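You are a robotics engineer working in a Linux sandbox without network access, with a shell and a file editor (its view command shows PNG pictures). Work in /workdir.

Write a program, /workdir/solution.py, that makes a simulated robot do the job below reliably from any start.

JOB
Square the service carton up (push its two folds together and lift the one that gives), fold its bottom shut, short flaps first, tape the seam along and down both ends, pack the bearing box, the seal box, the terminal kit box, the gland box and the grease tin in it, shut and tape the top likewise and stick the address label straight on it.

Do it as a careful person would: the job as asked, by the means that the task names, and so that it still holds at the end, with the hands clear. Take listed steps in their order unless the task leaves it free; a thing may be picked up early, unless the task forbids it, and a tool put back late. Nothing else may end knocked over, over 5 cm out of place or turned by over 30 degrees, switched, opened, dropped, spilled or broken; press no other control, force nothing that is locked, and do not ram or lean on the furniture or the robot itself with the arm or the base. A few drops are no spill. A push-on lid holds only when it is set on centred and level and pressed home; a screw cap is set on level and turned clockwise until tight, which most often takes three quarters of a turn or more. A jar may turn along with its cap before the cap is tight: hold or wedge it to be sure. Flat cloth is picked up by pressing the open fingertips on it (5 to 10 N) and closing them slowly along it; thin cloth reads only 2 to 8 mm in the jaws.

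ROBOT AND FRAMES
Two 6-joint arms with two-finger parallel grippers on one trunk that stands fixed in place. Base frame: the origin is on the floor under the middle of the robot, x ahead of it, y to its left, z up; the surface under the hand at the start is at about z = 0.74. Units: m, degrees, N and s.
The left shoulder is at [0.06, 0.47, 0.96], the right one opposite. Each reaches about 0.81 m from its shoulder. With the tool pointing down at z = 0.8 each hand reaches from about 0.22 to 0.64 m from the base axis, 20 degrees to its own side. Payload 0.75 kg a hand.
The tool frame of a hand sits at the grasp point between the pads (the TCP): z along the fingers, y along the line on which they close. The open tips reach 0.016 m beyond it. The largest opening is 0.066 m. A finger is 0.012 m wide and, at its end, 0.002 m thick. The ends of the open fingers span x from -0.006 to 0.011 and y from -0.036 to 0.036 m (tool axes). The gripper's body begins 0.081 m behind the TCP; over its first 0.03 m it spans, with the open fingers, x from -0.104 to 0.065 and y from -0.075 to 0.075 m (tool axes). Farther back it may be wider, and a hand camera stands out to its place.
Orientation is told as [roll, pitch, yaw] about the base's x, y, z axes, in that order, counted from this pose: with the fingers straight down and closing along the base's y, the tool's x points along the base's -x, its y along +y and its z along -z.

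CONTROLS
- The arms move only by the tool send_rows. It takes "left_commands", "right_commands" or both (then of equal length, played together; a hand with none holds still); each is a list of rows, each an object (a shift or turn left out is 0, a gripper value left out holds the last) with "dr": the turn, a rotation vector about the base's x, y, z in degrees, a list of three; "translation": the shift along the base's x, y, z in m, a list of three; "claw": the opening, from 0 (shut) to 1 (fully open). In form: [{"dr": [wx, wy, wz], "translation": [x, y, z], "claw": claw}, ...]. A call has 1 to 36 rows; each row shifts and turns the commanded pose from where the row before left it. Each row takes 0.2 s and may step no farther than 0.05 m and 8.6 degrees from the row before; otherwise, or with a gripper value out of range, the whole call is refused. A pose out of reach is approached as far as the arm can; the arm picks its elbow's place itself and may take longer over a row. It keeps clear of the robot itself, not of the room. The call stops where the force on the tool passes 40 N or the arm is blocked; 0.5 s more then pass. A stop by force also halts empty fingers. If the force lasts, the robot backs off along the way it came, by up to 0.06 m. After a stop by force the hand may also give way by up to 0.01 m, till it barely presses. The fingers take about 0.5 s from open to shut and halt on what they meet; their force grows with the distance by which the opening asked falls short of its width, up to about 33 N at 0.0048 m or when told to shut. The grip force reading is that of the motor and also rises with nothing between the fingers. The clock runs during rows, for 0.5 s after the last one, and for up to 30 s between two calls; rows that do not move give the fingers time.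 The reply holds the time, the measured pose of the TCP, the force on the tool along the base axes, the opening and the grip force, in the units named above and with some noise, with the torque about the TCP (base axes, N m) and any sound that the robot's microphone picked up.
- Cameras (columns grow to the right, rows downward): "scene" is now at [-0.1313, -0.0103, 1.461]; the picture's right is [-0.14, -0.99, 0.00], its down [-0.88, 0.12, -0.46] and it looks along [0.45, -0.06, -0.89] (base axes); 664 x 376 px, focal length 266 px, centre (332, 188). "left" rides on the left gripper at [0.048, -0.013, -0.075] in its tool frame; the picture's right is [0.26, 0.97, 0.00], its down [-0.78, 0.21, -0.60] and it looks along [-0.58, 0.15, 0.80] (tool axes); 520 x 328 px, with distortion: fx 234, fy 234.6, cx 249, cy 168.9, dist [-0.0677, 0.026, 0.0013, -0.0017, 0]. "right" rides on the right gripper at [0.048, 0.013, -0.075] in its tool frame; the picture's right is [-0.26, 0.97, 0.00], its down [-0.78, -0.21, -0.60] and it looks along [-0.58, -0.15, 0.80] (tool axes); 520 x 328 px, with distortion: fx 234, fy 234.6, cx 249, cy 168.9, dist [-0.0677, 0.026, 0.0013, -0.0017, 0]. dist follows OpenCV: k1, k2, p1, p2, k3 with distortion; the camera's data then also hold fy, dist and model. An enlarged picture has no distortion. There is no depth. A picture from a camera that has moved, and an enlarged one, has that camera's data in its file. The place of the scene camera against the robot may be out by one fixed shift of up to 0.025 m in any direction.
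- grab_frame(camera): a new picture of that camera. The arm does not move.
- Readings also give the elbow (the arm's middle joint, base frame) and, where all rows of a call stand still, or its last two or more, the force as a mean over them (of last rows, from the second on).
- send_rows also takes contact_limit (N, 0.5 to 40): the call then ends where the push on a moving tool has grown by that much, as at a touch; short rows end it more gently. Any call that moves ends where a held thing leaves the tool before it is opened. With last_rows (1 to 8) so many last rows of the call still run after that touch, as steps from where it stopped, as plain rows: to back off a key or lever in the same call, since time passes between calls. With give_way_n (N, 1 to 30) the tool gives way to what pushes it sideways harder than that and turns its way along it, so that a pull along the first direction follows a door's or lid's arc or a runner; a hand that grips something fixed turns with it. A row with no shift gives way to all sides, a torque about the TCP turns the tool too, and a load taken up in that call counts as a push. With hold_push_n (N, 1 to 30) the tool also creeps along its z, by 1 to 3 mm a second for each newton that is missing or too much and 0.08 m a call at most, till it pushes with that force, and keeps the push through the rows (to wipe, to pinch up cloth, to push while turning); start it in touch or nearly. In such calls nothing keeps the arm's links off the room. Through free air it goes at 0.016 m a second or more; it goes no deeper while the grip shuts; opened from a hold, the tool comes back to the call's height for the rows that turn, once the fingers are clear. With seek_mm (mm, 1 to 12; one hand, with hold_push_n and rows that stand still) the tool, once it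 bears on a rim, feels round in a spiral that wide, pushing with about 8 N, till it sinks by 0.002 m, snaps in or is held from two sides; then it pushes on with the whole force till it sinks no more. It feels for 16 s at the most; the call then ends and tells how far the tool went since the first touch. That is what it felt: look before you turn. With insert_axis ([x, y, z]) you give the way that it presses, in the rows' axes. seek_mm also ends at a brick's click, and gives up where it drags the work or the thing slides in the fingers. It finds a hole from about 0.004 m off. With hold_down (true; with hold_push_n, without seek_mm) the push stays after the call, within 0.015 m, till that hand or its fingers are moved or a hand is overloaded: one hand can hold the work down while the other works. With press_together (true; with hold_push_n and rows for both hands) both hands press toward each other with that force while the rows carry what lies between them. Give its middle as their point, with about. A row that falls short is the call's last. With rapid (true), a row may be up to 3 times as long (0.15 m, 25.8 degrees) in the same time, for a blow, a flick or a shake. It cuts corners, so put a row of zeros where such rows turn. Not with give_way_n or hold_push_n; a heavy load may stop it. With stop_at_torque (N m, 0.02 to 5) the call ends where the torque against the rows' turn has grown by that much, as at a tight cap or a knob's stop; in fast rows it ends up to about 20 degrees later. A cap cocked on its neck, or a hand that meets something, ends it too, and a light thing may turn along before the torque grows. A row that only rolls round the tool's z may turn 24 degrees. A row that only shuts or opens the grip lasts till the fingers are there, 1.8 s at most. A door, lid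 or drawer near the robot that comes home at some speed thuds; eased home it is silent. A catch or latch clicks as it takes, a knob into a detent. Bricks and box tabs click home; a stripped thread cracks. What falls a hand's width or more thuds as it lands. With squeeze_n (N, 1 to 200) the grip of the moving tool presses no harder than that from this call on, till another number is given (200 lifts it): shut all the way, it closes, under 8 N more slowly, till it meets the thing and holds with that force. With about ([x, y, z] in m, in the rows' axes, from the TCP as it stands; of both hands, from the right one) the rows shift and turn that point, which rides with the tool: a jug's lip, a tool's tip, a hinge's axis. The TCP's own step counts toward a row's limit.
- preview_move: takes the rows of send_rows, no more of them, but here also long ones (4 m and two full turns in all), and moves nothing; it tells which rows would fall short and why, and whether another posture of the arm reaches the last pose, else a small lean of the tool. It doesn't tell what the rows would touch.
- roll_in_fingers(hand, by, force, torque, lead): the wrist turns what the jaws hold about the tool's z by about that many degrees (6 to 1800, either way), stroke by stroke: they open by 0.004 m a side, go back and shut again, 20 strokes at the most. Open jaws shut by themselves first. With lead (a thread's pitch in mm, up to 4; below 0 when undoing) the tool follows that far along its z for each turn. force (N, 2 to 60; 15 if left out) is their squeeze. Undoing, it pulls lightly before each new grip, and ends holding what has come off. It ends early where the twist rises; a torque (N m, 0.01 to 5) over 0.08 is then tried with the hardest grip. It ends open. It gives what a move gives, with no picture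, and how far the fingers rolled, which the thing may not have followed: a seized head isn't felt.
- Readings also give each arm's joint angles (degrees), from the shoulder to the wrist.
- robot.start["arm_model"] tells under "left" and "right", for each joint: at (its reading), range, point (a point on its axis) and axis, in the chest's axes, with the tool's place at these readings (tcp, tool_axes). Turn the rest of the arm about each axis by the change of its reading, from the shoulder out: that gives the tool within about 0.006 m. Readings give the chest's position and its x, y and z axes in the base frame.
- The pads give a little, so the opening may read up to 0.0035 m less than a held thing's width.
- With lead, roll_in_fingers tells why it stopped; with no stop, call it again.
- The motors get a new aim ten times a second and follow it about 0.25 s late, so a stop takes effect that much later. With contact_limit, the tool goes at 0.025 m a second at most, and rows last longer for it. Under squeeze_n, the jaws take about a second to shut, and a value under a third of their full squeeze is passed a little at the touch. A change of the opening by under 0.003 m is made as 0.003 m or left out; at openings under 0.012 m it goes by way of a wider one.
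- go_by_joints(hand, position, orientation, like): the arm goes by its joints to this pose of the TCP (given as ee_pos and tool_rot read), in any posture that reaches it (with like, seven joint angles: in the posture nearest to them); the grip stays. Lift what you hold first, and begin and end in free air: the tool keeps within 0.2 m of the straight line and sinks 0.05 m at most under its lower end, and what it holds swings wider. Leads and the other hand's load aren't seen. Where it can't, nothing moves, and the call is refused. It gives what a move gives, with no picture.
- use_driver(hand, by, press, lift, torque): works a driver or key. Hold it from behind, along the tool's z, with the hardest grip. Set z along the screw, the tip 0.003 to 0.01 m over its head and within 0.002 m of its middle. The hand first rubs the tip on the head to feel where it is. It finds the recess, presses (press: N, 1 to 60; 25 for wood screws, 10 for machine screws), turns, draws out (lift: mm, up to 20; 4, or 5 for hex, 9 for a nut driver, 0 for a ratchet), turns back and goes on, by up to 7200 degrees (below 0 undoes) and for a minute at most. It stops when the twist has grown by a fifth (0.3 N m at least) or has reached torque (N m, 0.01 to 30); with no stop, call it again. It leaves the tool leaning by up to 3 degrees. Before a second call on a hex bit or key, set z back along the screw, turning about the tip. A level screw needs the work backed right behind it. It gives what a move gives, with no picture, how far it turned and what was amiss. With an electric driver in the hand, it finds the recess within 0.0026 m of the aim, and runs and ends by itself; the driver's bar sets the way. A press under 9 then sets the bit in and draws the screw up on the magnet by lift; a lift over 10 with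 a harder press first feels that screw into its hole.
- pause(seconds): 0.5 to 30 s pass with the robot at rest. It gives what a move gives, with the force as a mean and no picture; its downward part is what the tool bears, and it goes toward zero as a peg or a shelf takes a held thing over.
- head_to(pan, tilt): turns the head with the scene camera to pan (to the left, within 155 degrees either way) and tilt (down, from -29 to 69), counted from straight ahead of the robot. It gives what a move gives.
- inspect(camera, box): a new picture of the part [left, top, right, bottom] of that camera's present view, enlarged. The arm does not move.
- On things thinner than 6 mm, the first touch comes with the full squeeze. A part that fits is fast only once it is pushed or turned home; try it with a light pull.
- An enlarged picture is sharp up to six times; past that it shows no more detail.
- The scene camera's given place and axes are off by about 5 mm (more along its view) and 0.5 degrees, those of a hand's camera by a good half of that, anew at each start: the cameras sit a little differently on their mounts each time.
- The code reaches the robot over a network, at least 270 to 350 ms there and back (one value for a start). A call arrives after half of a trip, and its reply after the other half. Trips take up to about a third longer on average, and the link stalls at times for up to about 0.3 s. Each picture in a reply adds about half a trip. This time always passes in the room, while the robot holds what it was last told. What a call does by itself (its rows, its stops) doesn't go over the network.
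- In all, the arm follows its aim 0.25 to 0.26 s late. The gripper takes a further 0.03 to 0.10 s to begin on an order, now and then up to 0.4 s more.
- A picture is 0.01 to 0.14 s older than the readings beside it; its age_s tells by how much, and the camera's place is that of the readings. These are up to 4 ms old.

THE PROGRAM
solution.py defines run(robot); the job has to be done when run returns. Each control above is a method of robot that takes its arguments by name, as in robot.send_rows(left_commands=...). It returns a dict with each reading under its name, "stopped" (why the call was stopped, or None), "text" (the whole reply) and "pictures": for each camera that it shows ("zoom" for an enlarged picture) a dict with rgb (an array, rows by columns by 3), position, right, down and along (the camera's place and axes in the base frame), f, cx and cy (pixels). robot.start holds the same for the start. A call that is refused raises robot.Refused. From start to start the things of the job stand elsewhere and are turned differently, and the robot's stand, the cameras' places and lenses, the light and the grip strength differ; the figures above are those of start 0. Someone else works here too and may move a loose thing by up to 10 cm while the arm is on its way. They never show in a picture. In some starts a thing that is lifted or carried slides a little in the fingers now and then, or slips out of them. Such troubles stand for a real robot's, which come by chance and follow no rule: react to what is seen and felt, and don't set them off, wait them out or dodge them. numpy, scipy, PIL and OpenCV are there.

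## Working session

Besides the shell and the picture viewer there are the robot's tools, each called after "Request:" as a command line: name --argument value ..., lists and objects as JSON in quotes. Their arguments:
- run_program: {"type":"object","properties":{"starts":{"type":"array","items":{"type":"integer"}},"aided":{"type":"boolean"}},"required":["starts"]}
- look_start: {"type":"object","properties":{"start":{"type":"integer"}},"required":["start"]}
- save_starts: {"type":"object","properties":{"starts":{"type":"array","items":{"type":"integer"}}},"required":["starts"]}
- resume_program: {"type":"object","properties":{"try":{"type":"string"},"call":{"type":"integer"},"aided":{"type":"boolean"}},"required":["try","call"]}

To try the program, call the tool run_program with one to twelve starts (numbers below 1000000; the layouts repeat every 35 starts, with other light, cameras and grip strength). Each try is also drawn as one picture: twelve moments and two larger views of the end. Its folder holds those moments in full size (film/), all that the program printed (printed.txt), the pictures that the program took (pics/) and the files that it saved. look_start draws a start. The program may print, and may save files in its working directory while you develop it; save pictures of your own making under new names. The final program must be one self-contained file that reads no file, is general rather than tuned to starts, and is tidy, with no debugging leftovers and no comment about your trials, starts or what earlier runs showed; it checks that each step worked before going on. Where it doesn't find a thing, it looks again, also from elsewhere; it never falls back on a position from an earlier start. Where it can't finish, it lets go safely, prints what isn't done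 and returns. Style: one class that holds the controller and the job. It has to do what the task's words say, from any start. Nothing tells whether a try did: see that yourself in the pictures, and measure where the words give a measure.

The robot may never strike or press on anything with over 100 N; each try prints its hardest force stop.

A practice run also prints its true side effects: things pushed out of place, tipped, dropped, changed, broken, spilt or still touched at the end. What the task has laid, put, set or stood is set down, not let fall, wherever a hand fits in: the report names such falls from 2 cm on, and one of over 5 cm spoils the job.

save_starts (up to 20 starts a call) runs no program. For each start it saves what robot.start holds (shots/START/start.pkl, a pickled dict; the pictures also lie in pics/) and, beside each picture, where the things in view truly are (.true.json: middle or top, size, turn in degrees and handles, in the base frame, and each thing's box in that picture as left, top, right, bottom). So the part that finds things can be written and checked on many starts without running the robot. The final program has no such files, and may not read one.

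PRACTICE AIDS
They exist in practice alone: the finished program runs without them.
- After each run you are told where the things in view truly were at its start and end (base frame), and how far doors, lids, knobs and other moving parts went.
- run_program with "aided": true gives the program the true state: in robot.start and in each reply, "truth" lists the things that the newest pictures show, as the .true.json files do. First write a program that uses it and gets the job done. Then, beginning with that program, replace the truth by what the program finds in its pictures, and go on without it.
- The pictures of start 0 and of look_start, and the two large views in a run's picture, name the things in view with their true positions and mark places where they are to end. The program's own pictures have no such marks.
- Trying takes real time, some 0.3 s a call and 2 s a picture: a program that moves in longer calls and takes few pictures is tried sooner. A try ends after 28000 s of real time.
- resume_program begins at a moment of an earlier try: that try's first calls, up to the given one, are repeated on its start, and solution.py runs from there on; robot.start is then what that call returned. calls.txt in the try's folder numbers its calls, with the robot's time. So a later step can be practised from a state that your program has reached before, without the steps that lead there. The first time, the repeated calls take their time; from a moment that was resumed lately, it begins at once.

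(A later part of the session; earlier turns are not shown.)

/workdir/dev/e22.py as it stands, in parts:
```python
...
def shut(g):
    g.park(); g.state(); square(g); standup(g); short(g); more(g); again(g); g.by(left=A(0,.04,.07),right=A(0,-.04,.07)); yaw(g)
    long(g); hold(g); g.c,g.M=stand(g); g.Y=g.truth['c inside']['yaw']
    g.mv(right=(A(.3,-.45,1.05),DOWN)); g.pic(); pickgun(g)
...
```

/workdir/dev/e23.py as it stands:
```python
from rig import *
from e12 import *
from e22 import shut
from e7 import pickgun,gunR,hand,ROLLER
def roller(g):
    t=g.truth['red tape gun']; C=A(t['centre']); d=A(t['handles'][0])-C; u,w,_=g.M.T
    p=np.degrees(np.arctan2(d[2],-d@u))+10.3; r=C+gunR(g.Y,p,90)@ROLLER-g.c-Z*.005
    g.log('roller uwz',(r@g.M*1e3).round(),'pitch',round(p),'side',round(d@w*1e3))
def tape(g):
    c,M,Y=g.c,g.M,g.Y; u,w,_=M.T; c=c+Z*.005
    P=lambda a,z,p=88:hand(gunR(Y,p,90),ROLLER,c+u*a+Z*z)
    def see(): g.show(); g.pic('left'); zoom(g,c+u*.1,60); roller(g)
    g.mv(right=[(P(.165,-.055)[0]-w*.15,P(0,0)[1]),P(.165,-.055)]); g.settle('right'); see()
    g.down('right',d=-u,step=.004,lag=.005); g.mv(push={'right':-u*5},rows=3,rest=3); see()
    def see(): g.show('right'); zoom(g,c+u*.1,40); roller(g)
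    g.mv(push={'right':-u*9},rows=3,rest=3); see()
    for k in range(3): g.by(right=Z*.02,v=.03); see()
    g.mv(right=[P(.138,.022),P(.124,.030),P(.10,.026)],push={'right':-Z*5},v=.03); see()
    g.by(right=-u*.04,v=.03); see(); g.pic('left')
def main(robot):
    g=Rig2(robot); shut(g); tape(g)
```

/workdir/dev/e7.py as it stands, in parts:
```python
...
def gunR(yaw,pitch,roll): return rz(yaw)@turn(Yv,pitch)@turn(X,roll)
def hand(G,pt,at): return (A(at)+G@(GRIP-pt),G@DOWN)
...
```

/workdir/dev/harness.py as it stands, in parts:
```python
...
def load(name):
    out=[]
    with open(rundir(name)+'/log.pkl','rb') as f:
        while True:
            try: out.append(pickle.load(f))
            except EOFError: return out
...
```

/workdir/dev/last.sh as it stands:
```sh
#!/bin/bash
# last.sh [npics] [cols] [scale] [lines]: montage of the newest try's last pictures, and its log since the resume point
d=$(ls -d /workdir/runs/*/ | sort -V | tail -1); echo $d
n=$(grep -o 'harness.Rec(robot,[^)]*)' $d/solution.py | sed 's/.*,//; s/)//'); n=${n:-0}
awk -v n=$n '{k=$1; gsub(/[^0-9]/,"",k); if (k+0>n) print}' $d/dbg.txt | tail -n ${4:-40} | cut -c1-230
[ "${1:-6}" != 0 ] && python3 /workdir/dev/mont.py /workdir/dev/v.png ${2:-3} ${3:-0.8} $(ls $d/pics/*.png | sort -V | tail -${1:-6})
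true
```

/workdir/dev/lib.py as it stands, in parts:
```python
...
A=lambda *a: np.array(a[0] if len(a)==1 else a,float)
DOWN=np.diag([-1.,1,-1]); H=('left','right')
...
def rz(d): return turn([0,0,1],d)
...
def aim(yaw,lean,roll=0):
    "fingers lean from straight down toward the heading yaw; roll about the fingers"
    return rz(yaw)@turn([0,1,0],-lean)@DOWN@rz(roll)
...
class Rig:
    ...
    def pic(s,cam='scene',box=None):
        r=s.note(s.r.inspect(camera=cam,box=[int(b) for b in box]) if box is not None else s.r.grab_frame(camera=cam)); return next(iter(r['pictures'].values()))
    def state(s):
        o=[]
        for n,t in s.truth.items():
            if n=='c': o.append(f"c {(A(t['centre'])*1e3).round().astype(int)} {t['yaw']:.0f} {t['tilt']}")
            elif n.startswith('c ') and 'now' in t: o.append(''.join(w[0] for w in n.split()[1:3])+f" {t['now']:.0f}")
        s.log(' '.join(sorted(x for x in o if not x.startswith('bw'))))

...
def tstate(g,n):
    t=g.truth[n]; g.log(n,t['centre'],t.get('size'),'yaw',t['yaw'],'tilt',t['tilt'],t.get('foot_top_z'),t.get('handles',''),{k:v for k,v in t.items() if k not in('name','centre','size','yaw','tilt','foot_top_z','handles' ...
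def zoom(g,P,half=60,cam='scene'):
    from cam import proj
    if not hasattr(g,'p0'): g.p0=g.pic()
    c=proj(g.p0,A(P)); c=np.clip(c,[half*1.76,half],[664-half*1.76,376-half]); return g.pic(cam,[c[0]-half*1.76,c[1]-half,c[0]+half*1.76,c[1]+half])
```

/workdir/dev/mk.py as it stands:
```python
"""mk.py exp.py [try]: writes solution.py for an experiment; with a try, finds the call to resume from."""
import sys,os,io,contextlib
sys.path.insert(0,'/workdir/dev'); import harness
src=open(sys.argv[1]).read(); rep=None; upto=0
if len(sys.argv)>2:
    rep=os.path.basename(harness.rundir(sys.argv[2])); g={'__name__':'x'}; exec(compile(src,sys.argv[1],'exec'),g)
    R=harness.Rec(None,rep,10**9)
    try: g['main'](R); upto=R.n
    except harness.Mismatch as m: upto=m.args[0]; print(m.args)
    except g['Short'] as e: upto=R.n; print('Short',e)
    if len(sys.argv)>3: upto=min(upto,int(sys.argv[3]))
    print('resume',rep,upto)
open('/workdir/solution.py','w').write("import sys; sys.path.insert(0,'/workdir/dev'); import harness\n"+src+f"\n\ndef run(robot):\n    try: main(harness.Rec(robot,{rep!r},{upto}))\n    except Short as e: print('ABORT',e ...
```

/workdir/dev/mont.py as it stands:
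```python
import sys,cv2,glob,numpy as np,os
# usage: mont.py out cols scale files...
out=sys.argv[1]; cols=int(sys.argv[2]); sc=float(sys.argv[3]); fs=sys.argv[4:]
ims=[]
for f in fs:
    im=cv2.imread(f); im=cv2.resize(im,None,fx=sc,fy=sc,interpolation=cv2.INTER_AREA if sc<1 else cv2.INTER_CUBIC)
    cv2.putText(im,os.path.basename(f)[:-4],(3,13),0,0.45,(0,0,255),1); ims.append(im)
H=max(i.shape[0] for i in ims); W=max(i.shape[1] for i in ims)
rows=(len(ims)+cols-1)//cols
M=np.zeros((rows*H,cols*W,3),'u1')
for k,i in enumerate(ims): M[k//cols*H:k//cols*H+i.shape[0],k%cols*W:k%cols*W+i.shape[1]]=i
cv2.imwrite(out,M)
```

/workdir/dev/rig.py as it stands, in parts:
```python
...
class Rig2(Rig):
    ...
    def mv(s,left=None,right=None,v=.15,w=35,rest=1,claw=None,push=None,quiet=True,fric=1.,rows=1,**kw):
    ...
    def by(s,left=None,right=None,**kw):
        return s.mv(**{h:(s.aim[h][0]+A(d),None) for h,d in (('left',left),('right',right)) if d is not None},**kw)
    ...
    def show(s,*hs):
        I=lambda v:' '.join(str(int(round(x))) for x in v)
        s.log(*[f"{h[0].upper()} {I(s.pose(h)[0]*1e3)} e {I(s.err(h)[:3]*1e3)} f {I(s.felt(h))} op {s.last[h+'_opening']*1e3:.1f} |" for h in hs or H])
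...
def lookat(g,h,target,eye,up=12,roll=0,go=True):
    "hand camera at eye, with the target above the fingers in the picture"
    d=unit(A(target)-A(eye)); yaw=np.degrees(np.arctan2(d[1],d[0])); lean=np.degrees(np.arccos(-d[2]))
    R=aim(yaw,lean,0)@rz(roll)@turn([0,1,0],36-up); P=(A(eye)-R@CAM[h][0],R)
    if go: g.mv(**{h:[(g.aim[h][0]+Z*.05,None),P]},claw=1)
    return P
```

View /workdir/dev/v.png

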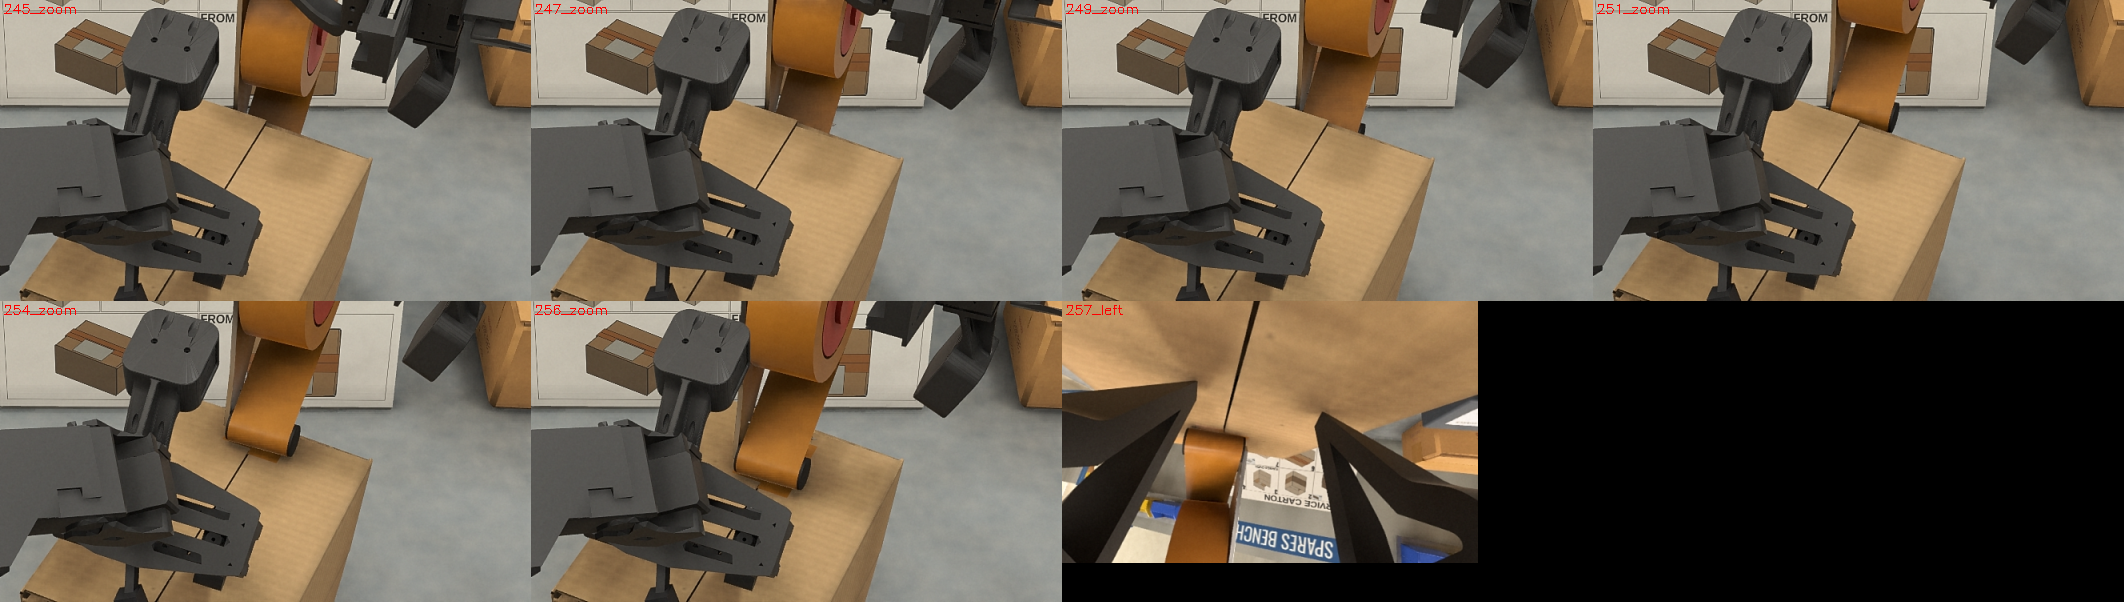

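```bash
cd /workdir
cat > dev/e24.py <<'E'
from rig import *
from e12 import *
from e22 import shut
from e23 import tape,roller
def peek(g):
    c,M,Y=g.c,g.M,g.Y; u,w,_=M.T; c=c+Z*.005
    def see(): g.show('right'); zoom(g,c+u*.08,28); roller(g); g.state()
    g.mv(right=(g.aim['right'][0]+Z*.01,None),push={'right':Z*0},v=.03); see()
    g.by(right=Z*.025,v=.03); see()
    g.by(right=-w*.15,v=.05); see(); g.pic('left')
    g.mv(left=(g.aim['left'][0]+Z*.07,None),push={'left':Z*0},v=.05); see(); g.pic('left')
    g.mv(left=(A(.3,.2,1.1),DOWN)); see()
    g.mv(left=[(A(.45,.15,1.0),aim(-20,20,0)),(A(.60,.02,.92),aim(-20,40,-90))]); g.pic('left')
def main(robot):
    g=Rig2(robot); shut(g); tape(g); peek(g)
E
python3 dev/mk.py dev/e24.py 052
```

```text
(216, 'end of log')
resume 052_start21 216
```

Request:
resume_program --try "052_start21" --call 216 --aided true

```text
start 21: the program ran to its end; ended at 397 s after 14 calls; force stops 0; side effects: sp gun is still touched; picture: runs/053_start21/film.png
truly, at the start (base frame, m): service carton middle [0.44, 0.035, 0.742], turned -90.0 degrees; bearing box middle [0.418, 0.226, 0.757], turned -71.0 degrees; service carton inside top [0.395, 0.035, 0.828], turned -90.0 degrees; seal box middle [0.474, 0.336, 0.752], turned 170.0 degrees; terminal kit box middle [0.316, 0.41, 0.758], turned 76.0 degrees; gland box middle [0.322, 0.205, 0.756], turned 61.0 degrees; grease tin middle [0.32, -0.32, 0.758], turned -90.0 degrees; address label middle [0.59, 0.28, 0.815], turned -90.0 degrees; service carton front bottom flap middle [0.346, 0.035, 0.742], turned to 0.0 degrees (shut 90.0, open 0.0); service carton left bottom flap middle [0.35, 0.07, 0.749], turned to 0.0 degrees (shut 90.0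, open 0.0); service carton back bottom flap middle [0.346, -0.135, 0.752], turned to 0.0 degrees (shut 90.0, open 0.0); service carton left wall middle [0.44, 0.07, 0.749], turned to 2.0 degrees (shut 90.0, open 0.0); service carton back wall middle [0.44, -0.135, 0.752], turned to 178.0 degrees (shut 90.0, open 0.0); label feeder middle [0.616, 0.28, 0.777], turned -90.0 degrees; service carton left top flap middle [0.53, 0.07, 0.749], turned to 0.0 degrees (shut 90.0, open 0.0); service carton front top flap middle [0.534, 0.035, 0.742], turned to 0.0 degrees (shut 90.0, open 0.0)
truly, at the end (base frame, m): service carton middle [0.35, -0.131, 0.876], turned -26.0 degrees; bearing box middle [0.415, 0.231, 0.757], turned -72.0 degrees; service carton inside top [0.389, -0.053, 0.921], turned -26.0 degrees; seal box middle [0.474, 0.336, 0.752], turned 170.0 degrees; terminal kit box middle [0.316, 0.41, 0.758], turned 76.0 degrees; gland box middle [0.322, 0.207, 0.756], turned 63.0 degrees; grease tin middle [0.32, -0.32, 0.758], turned -90.0 degrees; address label middle [0.59, 0.28, 0.815], turned -90.0 degrees; red tape gun middle [0.419, -0.231, 1.126], turned -67.0 degrees; service carton back wall middle [0.434, 0.022, 0.876], turned to 92.3 degrees (shut 90.0, open 0.0); service carton right wall middle [0.501, -0.109, 0.876], turned to 87.7 degrees (shut 90.0, open 0.0); service carton right bottom flap middle [0.463, -0.088, 0.922], turned to 92.3 degrees (shut 90.0, open 0.0); service carton back bottom flap middle [0.414, -0.017, 0.927], turned to 90.3 degrees (shut 90.0, open 0.0); service carton right top flap middle [0.501, -0.109, 0.787], turned to -0.0 degrees (shut 90.0, open 0.0); service carton back top flap middle [0.434, 0.022, 0.783], turned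 to 0.3 degrees (shut 90.0, open 0.0); leaflet middle [0.839, -0.07, 0.873], turned -90.0 degrees
truly, parts that move: service carton front bottom flap turns from 90 (shut) to 0 (open) degrees: 0 at the start, 0 to 90.3 on the way, 90.3 at the end; service carton left bottom flap turns from 90 (shut) to 0 (open) degrees: 0 at the start, 0 to 92.7 on the way, 92.7 at the end; service carton back bottom flap turns from 90 (shut) to 0 (open) degrees: 0 at the start, 0 to 90.3 on the way, 90.3 at the end; service carton left wall turns from 90 (shut) to 0 (open) degrees: 2 at the start, 2 to 87.7 on the way, 87.7 at the end; service carton back wall turns from 90 (shut) to 0 (open) degrees: 178 at the start, 92.3 to 178 on the way, 92.3 at the end; service carton left top flap turns from 90 (shut) to 0 (open) degrees: 0 at the start, 0 to 0 on the way, 0 at the end; service carton front top flap turns from 90 (shut) to 0 (open) degrees: 0 at the start, 0 to 0 on the way, 0 at the end; service carton right bottom flap turns from 90 (shut) to 0 (open) degrees: 92.3 at the start, 92.3 to 92.3 on the way, 92.3 at the end
```

```bash
cd /workdir; dev/last.sh 8 4 0.8 42
```

```text
/workdir/runs/053_start21/
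[217] R 475 -89 1148 e 0 1 -3 f 0 0 1 op 21.8 |
[218] roller uwz [54.  1. 25.] pitch 86 side 3
[218] bb 90 bt 2 c [ 356 -133  876] -26 90 fb 90 ft -4 lb 93 lt 0 lw 88 rb 92 rt -0 rw 88
[219] R 475 -88 1174 e 0 2 -2 f 0 -1 0 op 21.8 |
[220] roller uwz [54.  3. 51.] pitch 87 side 2
[220] bb 90 bt 2 c [ 356 -133  876] -26 90 fb 90 ft -4 lb 93 lt 0 lw 88 rb 92 rt -0 rw 88
[221] ['heard: snap']
[221] R 411 -225 1176 e 2 0 0 f -2 -2 -2 op 21.8 |
[222] roller uwz [  56. -148.   53.] pitch 87 side 3
[222] bb 90 bt 2 c [ 356 -133  876] -26 90 fb 90 ft -4 lb 93 lt 0 lw 88 rb 92 rt -0 rw 88
[224] R 411 -225 1176 e 1 0 0 f -2 -2 -1 op 21.8 |
[225] roller uwz [  55. -149.   53.] pitch 87 side 4
[225] bb 90 bt 2 c [ 350 -131  876] -26 90 fb 90 ft -4 lb 93 lt 0 lw 88 rb 92 rt -0 rw 88
[227] R 410 -225 1176 e 1 0 0 f -1 -1 -1 op 21.8 |
[228] roller uwz [  56. -149.   53.] pitch 87 side 3
[228] bb 90 bt 2 c [ 350 -131  876] -26 90 fb 90 ft -4 lb 93 lt 0 lw 88 rb 92 rt -0 rw 88
```

View /workdir/dev/v.png

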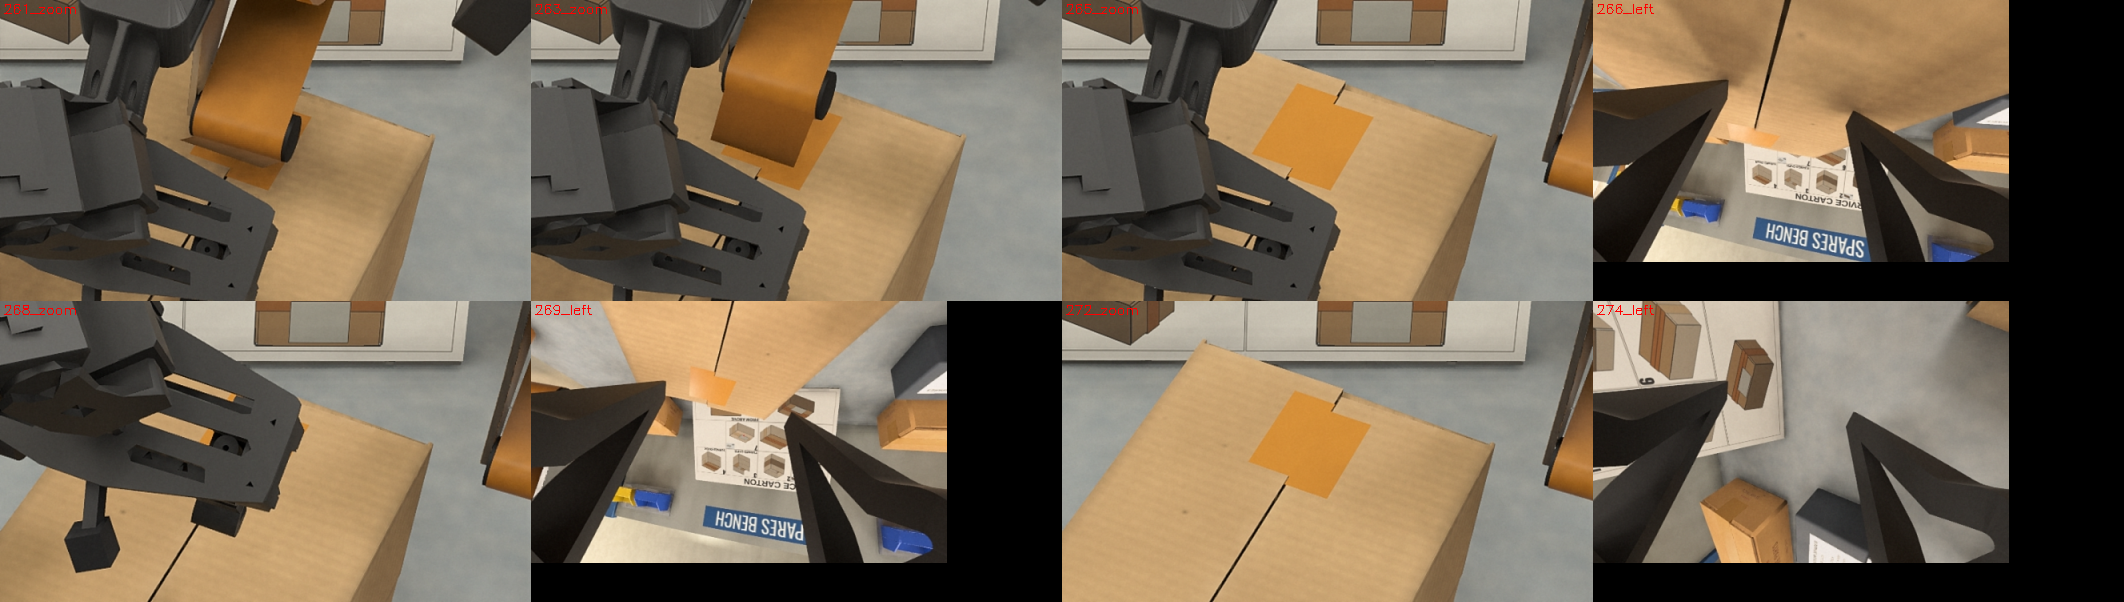

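```bash
cd /workdir
cat > dev/e25.py <<'E'
from rig import *
from e12 import *
from e22 import shut
from e23 import tape,roller
from e24 import peek
from e7 import *
def putgun(g,c=A(.464,-.386,.769),y=10):
    G=rz(y); q=c+G@Q
    g.mv(right=[hand(gunR(y-20,45,90),Q,q+Z*.12),hand(gunR(y-20,45,90),Q,q+Z*.02)],w=25); g.wt['right']=2; g.load['right']=A(0,0,0)
    g.mv(right=[hand(gunR(y-20*s,45*s,90*s),Q,q+Z*.012*s) for s in np.linspace(1,0,11)],w=25); g.wt['right']=0
    g.mv(right=g.aim['right'],claw=.75,rest=3); g.by(right=Z*.1); g.pic(); tstate(g,'red tape gun')
def farwall(g):
    c,M=g.c,g.M; u,w,_=M.T
    g.mv(right=(A(.45,-.35,1.0),aim(60,20,0))); lookat(g,'right',c+u*.124-Z*.03,A(.56,-.28,.99),up=5); g.pic('right')
def main(robot):
    g=Rig2(robot); shut(g); tape(g); peek(g); g.mv(left=(A(.3,.3,1.1),DOWN)); putgun(g); farwall(g)
E
python3 dev/mk.py dev/e25.py 053
```

```text
(230, 'end of log')
resume 053_start21 230
```

Request:
resume_program --try "053_start21" --call 230 --aided true

```text
start 21: the program ran to its end; ended at 426 s after 9 calls; force stops 0; side effects: none; picture: runs/054_start21/film.png
truly, at the start (base frame, m): service carton middle [0.44, 0.035, 0.742], turned -90.0 degrees; bearing box middle [0.418, 0.226, 0.757], turned -71.0 degrees; service carton inside top [0.395, 0.035, 0.828], turned -90.0 degrees; seal box middle [0.474, 0.336, 0.752], turned 170.0 degrees; terminal kit box middle [0.316, 0.41, 0.758], turned 76.0 degrees; gland box middle [0.322, 0.205, 0.756], turned 61.0 degrees; grease tin middle [0.32, -0.32, 0.758], turned -90.0 degrees; address label middle [0.59, 0.28, 0.815], turned -90.0 degrees; service carton front bottom flap middle [0.346, 0.035, 0.742], turned to 0.0 degrees (shut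 90.0, open 0.0); service carton left bottom flap middle [0.35, 0.07, 0.749], turned to 0.0 degrees (shut 90.0, open 0.0); service carton back bottom flap middle [0.346, -0.135, 0.752], turned to 0.0 degrees (shut 90.0, open 0.0); service carton left wall middle [0.44, 0.07, 0.749], turned to 2.0 degrees (shut 90.0, open 0.0); service carton back wall middle [0.44, -0.135, 0.752], turned to 178.0 degrees (shut 90.0, open 0.0); label feeder middle [0.616, 0.28, 0.777], turned -90.0 degrees; service carton left top flap middle [0.53, 0.07, 0.749], turned to 0.0 degrees (shut 90.0, open 0.0); service carton front top flap middle [0.534, 0.035, 0.742], turned to 0.0 degrees (shut 90.0, open 0.0)
truly, at the end (base frame, m): service carton middle [0.35, -0.131, 0.876], turned -26.0 degrees; bearing box middle [0.415, 0.231, 0.757], turned -72.0 degrees; service carton inside top [0.389, -0.053, 0.921], turned -26.0 degrees; seal box middle [0.474, 0.336, 0.752], turned 170.0 degrees; terminal kit box middle [0.316, 0.41, 0.758], turned 76.0 degrees; gland box middle [0.322, 0.207, 0.756], turned 63.0 degrees; grease tin middle [0.32, -0.32, 0.758], turned -90.0 degrees; address label middle [0.59, 0.28, 0.815], turned -90.0 degrees; service carton right wall middle [0.501, -0.109, 0.876], turned to 87.7 degrees (shut 90.0, open 0.0); service carton right bottom flap middle [0.463, -0.088, 0.922], turned to 92.3 degrees (shut 90.0, open 0.0); service carton right top flap middle [0.501, -0.109, 0.787], turned to -0.0 degrees (shut 90.0, open 0.0); service carton front bottom flap middle [0.37, -0.092, 0.927], turned to 90.3 degrees (shut 90.0, open 0.0); service carton back bottom flap middle [0.414, -0.017, 0.927], turned to 90.3 degrees (shut 90.0, open 0.0); service carton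 back wall middle [0.434, 0.022, 0.876], turned to 92.3 degrees (shut 90.0, open 0.0); red tape gun middle [0.462, -0.385, 0.769], turned 12.0 degrees; service carton front top flap middle [0.351, -0.13, 0.783], turned to 1.5 degrees (shut 90.0, open 0.0)
truly, parts that move: service carton front bottom flap turns from 90 (shut) to 0 (open) degrees: 0 at the start, 0 to 90.3 on the way, 90.3 at the end; service carton left bottom flap turns from 90 (shut) to 0 (open) degrees: 0 at the start, 0 to 92.7 on the way, 92.7 at the end; service carton back bottom flap turns from 90 (shut) to 0 (open) degrees: 0 at the start, 0 to 90.3 on the way, 90.3 at the end; service carton left wall turns from 90 (shut) to 0 (open) degrees: 2 at the start, 2 to 87.7 on the way, 87.7 at the end; service carton back wall turns from 90 (shut) to 0 (open) degrees: 178 at the start, 92.3 to 178 on the way, 92.3 at the end; service carton left top flap turns from 90 (shut) to 0 (open) degrees: 0 at the start, 0 to 0 on the way, 0 at the end; service carton front top flap turns from 90 (shut) to 0 (open) degrees: 0 at the start, 0 to 1.5 on the way, 1.5 at the end; service carton right bottom flap turns from 90 (shut) to 0 (open) degrees: 92.3 at the start, 92.3 to 92.3 on the way, 92.3 at the end
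```

```bash
cd /workdir; dev/last.sh 2 2 1.3 42
```

```text
/workdir/runs/054_start21/
[236] red tape gun [0.462, -0.385, 0.769] [0.307, 0.125, 0.058] yaw 12.0 tilt 0 [0.74, 0.798] [[0.374, -0.421, 0.769]] {}
```

View /workdir/dev/v.png

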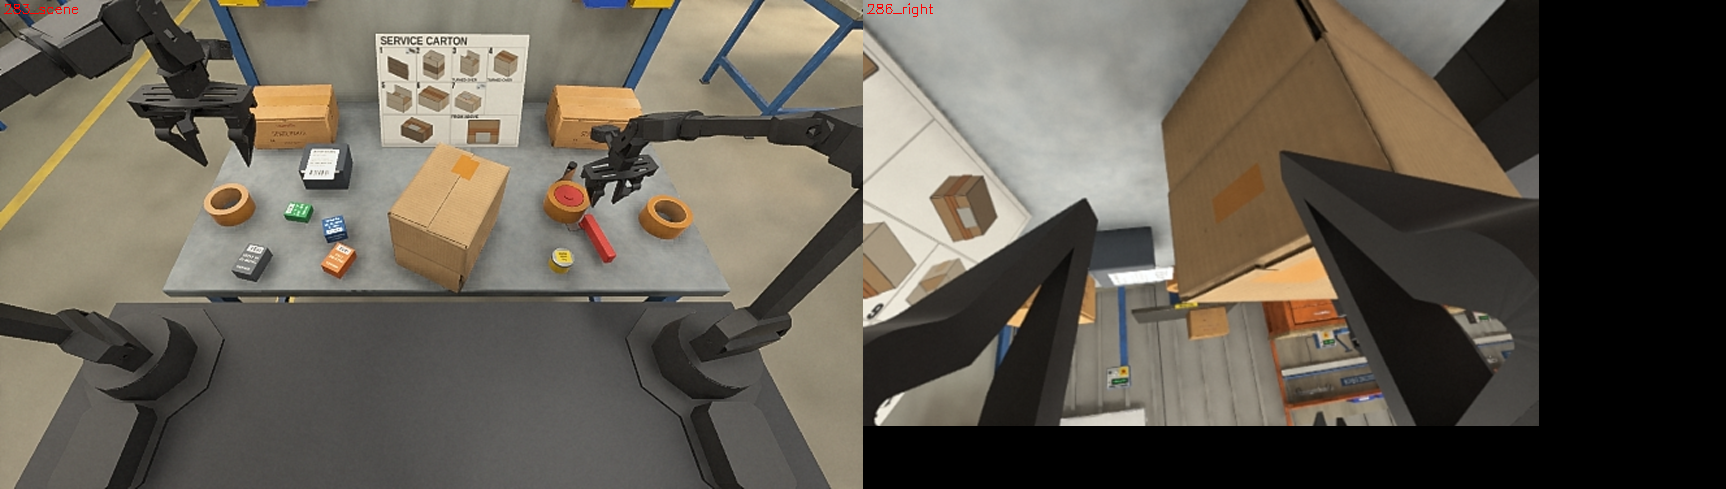

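```bash
cd /workdir
cat > dev/e26.py <<'E'
from e25 import *
import e25
def main(robot):
    g=Rig2(robot); shut(g); tape(g); peek(g); g.mv(left=(A(.3,.3,1.1),DOWN)); putgun(g); farwall(g)
    g.mv(right=(A(.45,-.35,1.0),DOWN)); t=A(.55,-.40,.76)
    lookat(g,'right',t,A(.52,-.42,.95),up=10); g.pic('right')
    lookat(g,'right',t,A(.50,-.53,.88),up=10); g.pic('right')
    g.mv(right=(A(.3,-.55,1.05),DOWN)); zoom(g,t,32)
E
python3 dev/mk.py dev/e26.py 054
```

```text
(239, 'end of log')
resume 054_start21 239
```

Request:
resume_program --try "054_start21" --call 239 --aided true

```text
start 21: the program ran to its end; ended at 444 s after 7 calls; force stops 0; side effects: none; picture: runs/055_start21/film.png
truly, at the start (base frame, m): service carton middle [0.44, 0.035, 0.742], turned -90.0 degrees; bearing box middle [0.418, 0.226, 0.757], turned -71.0 degrees; service carton inside top [0.395, 0.035, 0.828], turned -90.0 degrees; seal box middle [0.474, 0.336, 0.752], turned 170.0 degrees; terminal kit box middle [0.316, 0.41, 0.758], turned 76.0 degrees; gland box middle [0.322, 0.205, 0.756], turned 61.0 degrees; grease tin middle [0.32, -0.32, 0.758], turned -90.0 degrees; address label middle [0.59, 0.28, 0.815], turned -90.0 degrees; service carton front bottom flap middle [0.346, 0.035, 0.742], turned to 0.0 degrees (shut 90.0, open 0.0); service carton left bottom flap middle [0.35, 0.07, 0.749], turned to 0.0 degrees (shut 90.0, open 0.0); service carton back bottom flap middle [0.346, -0.135, 0.752], turned to 0.0 degrees (shut 90.0, open 0.0); service carton left wall middle [0.44, 0.07, 0.749], turned to 2.0 degrees (shut 90.0, open 0.0); service carton back wall middle [0.44, -0.135, 0.752], turned to 178.0 degrees (shut 90.0, open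 0.0); label feeder middle [0.616, 0.28, 0.777], turned -90.0 degrees; service carton left top flap middle [0.53, 0.07, 0.749], turned to 0.0 degrees (shut 90.0, open 0.0); service carton front top flap middle [0.534, 0.035, 0.742], turned to 0.0 degrees (shut 90.0, open 0.0)
truly, at the end (base frame, m): service carton middle [0.35, -0.131, 0.876], turned -26.0 degrees; bearing box middle [0.415, 0.231, 0.757], turned -72.0 degrees; service carton inside top [0.389, -0.053, 0.921], turned -26.0 degrees; seal box middle [0.474, 0.336, 0.752], turned 170.0 degrees; terminal kit box middle [0.316, 0.41, 0.758], turned 76.0 degrees; gland box middle [0.322, 0.207, 0.756], turned 63.0 degrees; grease tin middle [0.32, -0.32, 0.758], turned -90.0 degrees; address label middle [0.59, 0.28, 0.815], turned -90.0 degrees; parcel tape roll middle [0.45, -0.615, 0.764], turned -90.0 degrees; service carton left bottom flap middle [0.321, -0.021, 0.921], turned to 92.7 degrees (shut 90.0, open 0.0); service carton left wall middle [0.283, 0.0, 0.876], turned to 87.7 degrees (shut 90.0, open 0.0); red tape gun middle [0.462, -0.385, 0.769], turned 12.0 degrees; service carton back bottom flap middle [0.414, -0.017, 0.927], turned to 90.3 degrees (shut 90.0, open 0.0); parcel tape roll middle [0.49, 0.515, 0.764], turned -90.0 degrees; service carton left top flap middle [0.283, 0.0, 0.787], turned to 0.0 degrees (shut 90.0, open 0.0); service carton front bottom flap middle [0.37, -0.092, 0.927], turned to 90.3 degrees (shut 90.0, open 0.0)
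truly, parts that move: service carton front bottom flap turns from 90 (shut) to 0 (open) degrees: 0 at the start, 0 to 90.3 on the way, 90.3 at the end; service carton left bottom flap turns from 90 (shut) to 0 (open) degrees: 0 at the start, 0 to 92.7 on the way, 92.7 at the end; service carton back bottom flap turns from 90 (shut) to 0 (open) degrees: 0 at the start, 0 to 90.3 on the way, 90.3 at the end; service carton left wall turns from 90 (shut) to 0 (open) degrees: 2 at the start, 2 to 87.7 on the way, 87.7 at the end; service carton back wall turns from 90 (shut) to 0 (open) degrees: 178 at the start, 92.3 to 178 on the way, 92.3 at the end; service carton left top flap turns from 90 (shut) to 0 (open) degrees: 0 at the start, 0 to 0 on the way, 0 at the end; service carton front top flap turns from 90 (shut) to 0 (open) degrees: 0 at the start, 0 to 1.5 on the way, 1.5 at the end; service carton right top flap turns from 90 (shut) to 0 (open) degrees: -0 at the start, -0 to -0 on the way, -0 at the end
```

```bash
cd /workdir; dev/last.sh 3 3 1.3 42
```

```text
/workdir/runs/055_start21/
```

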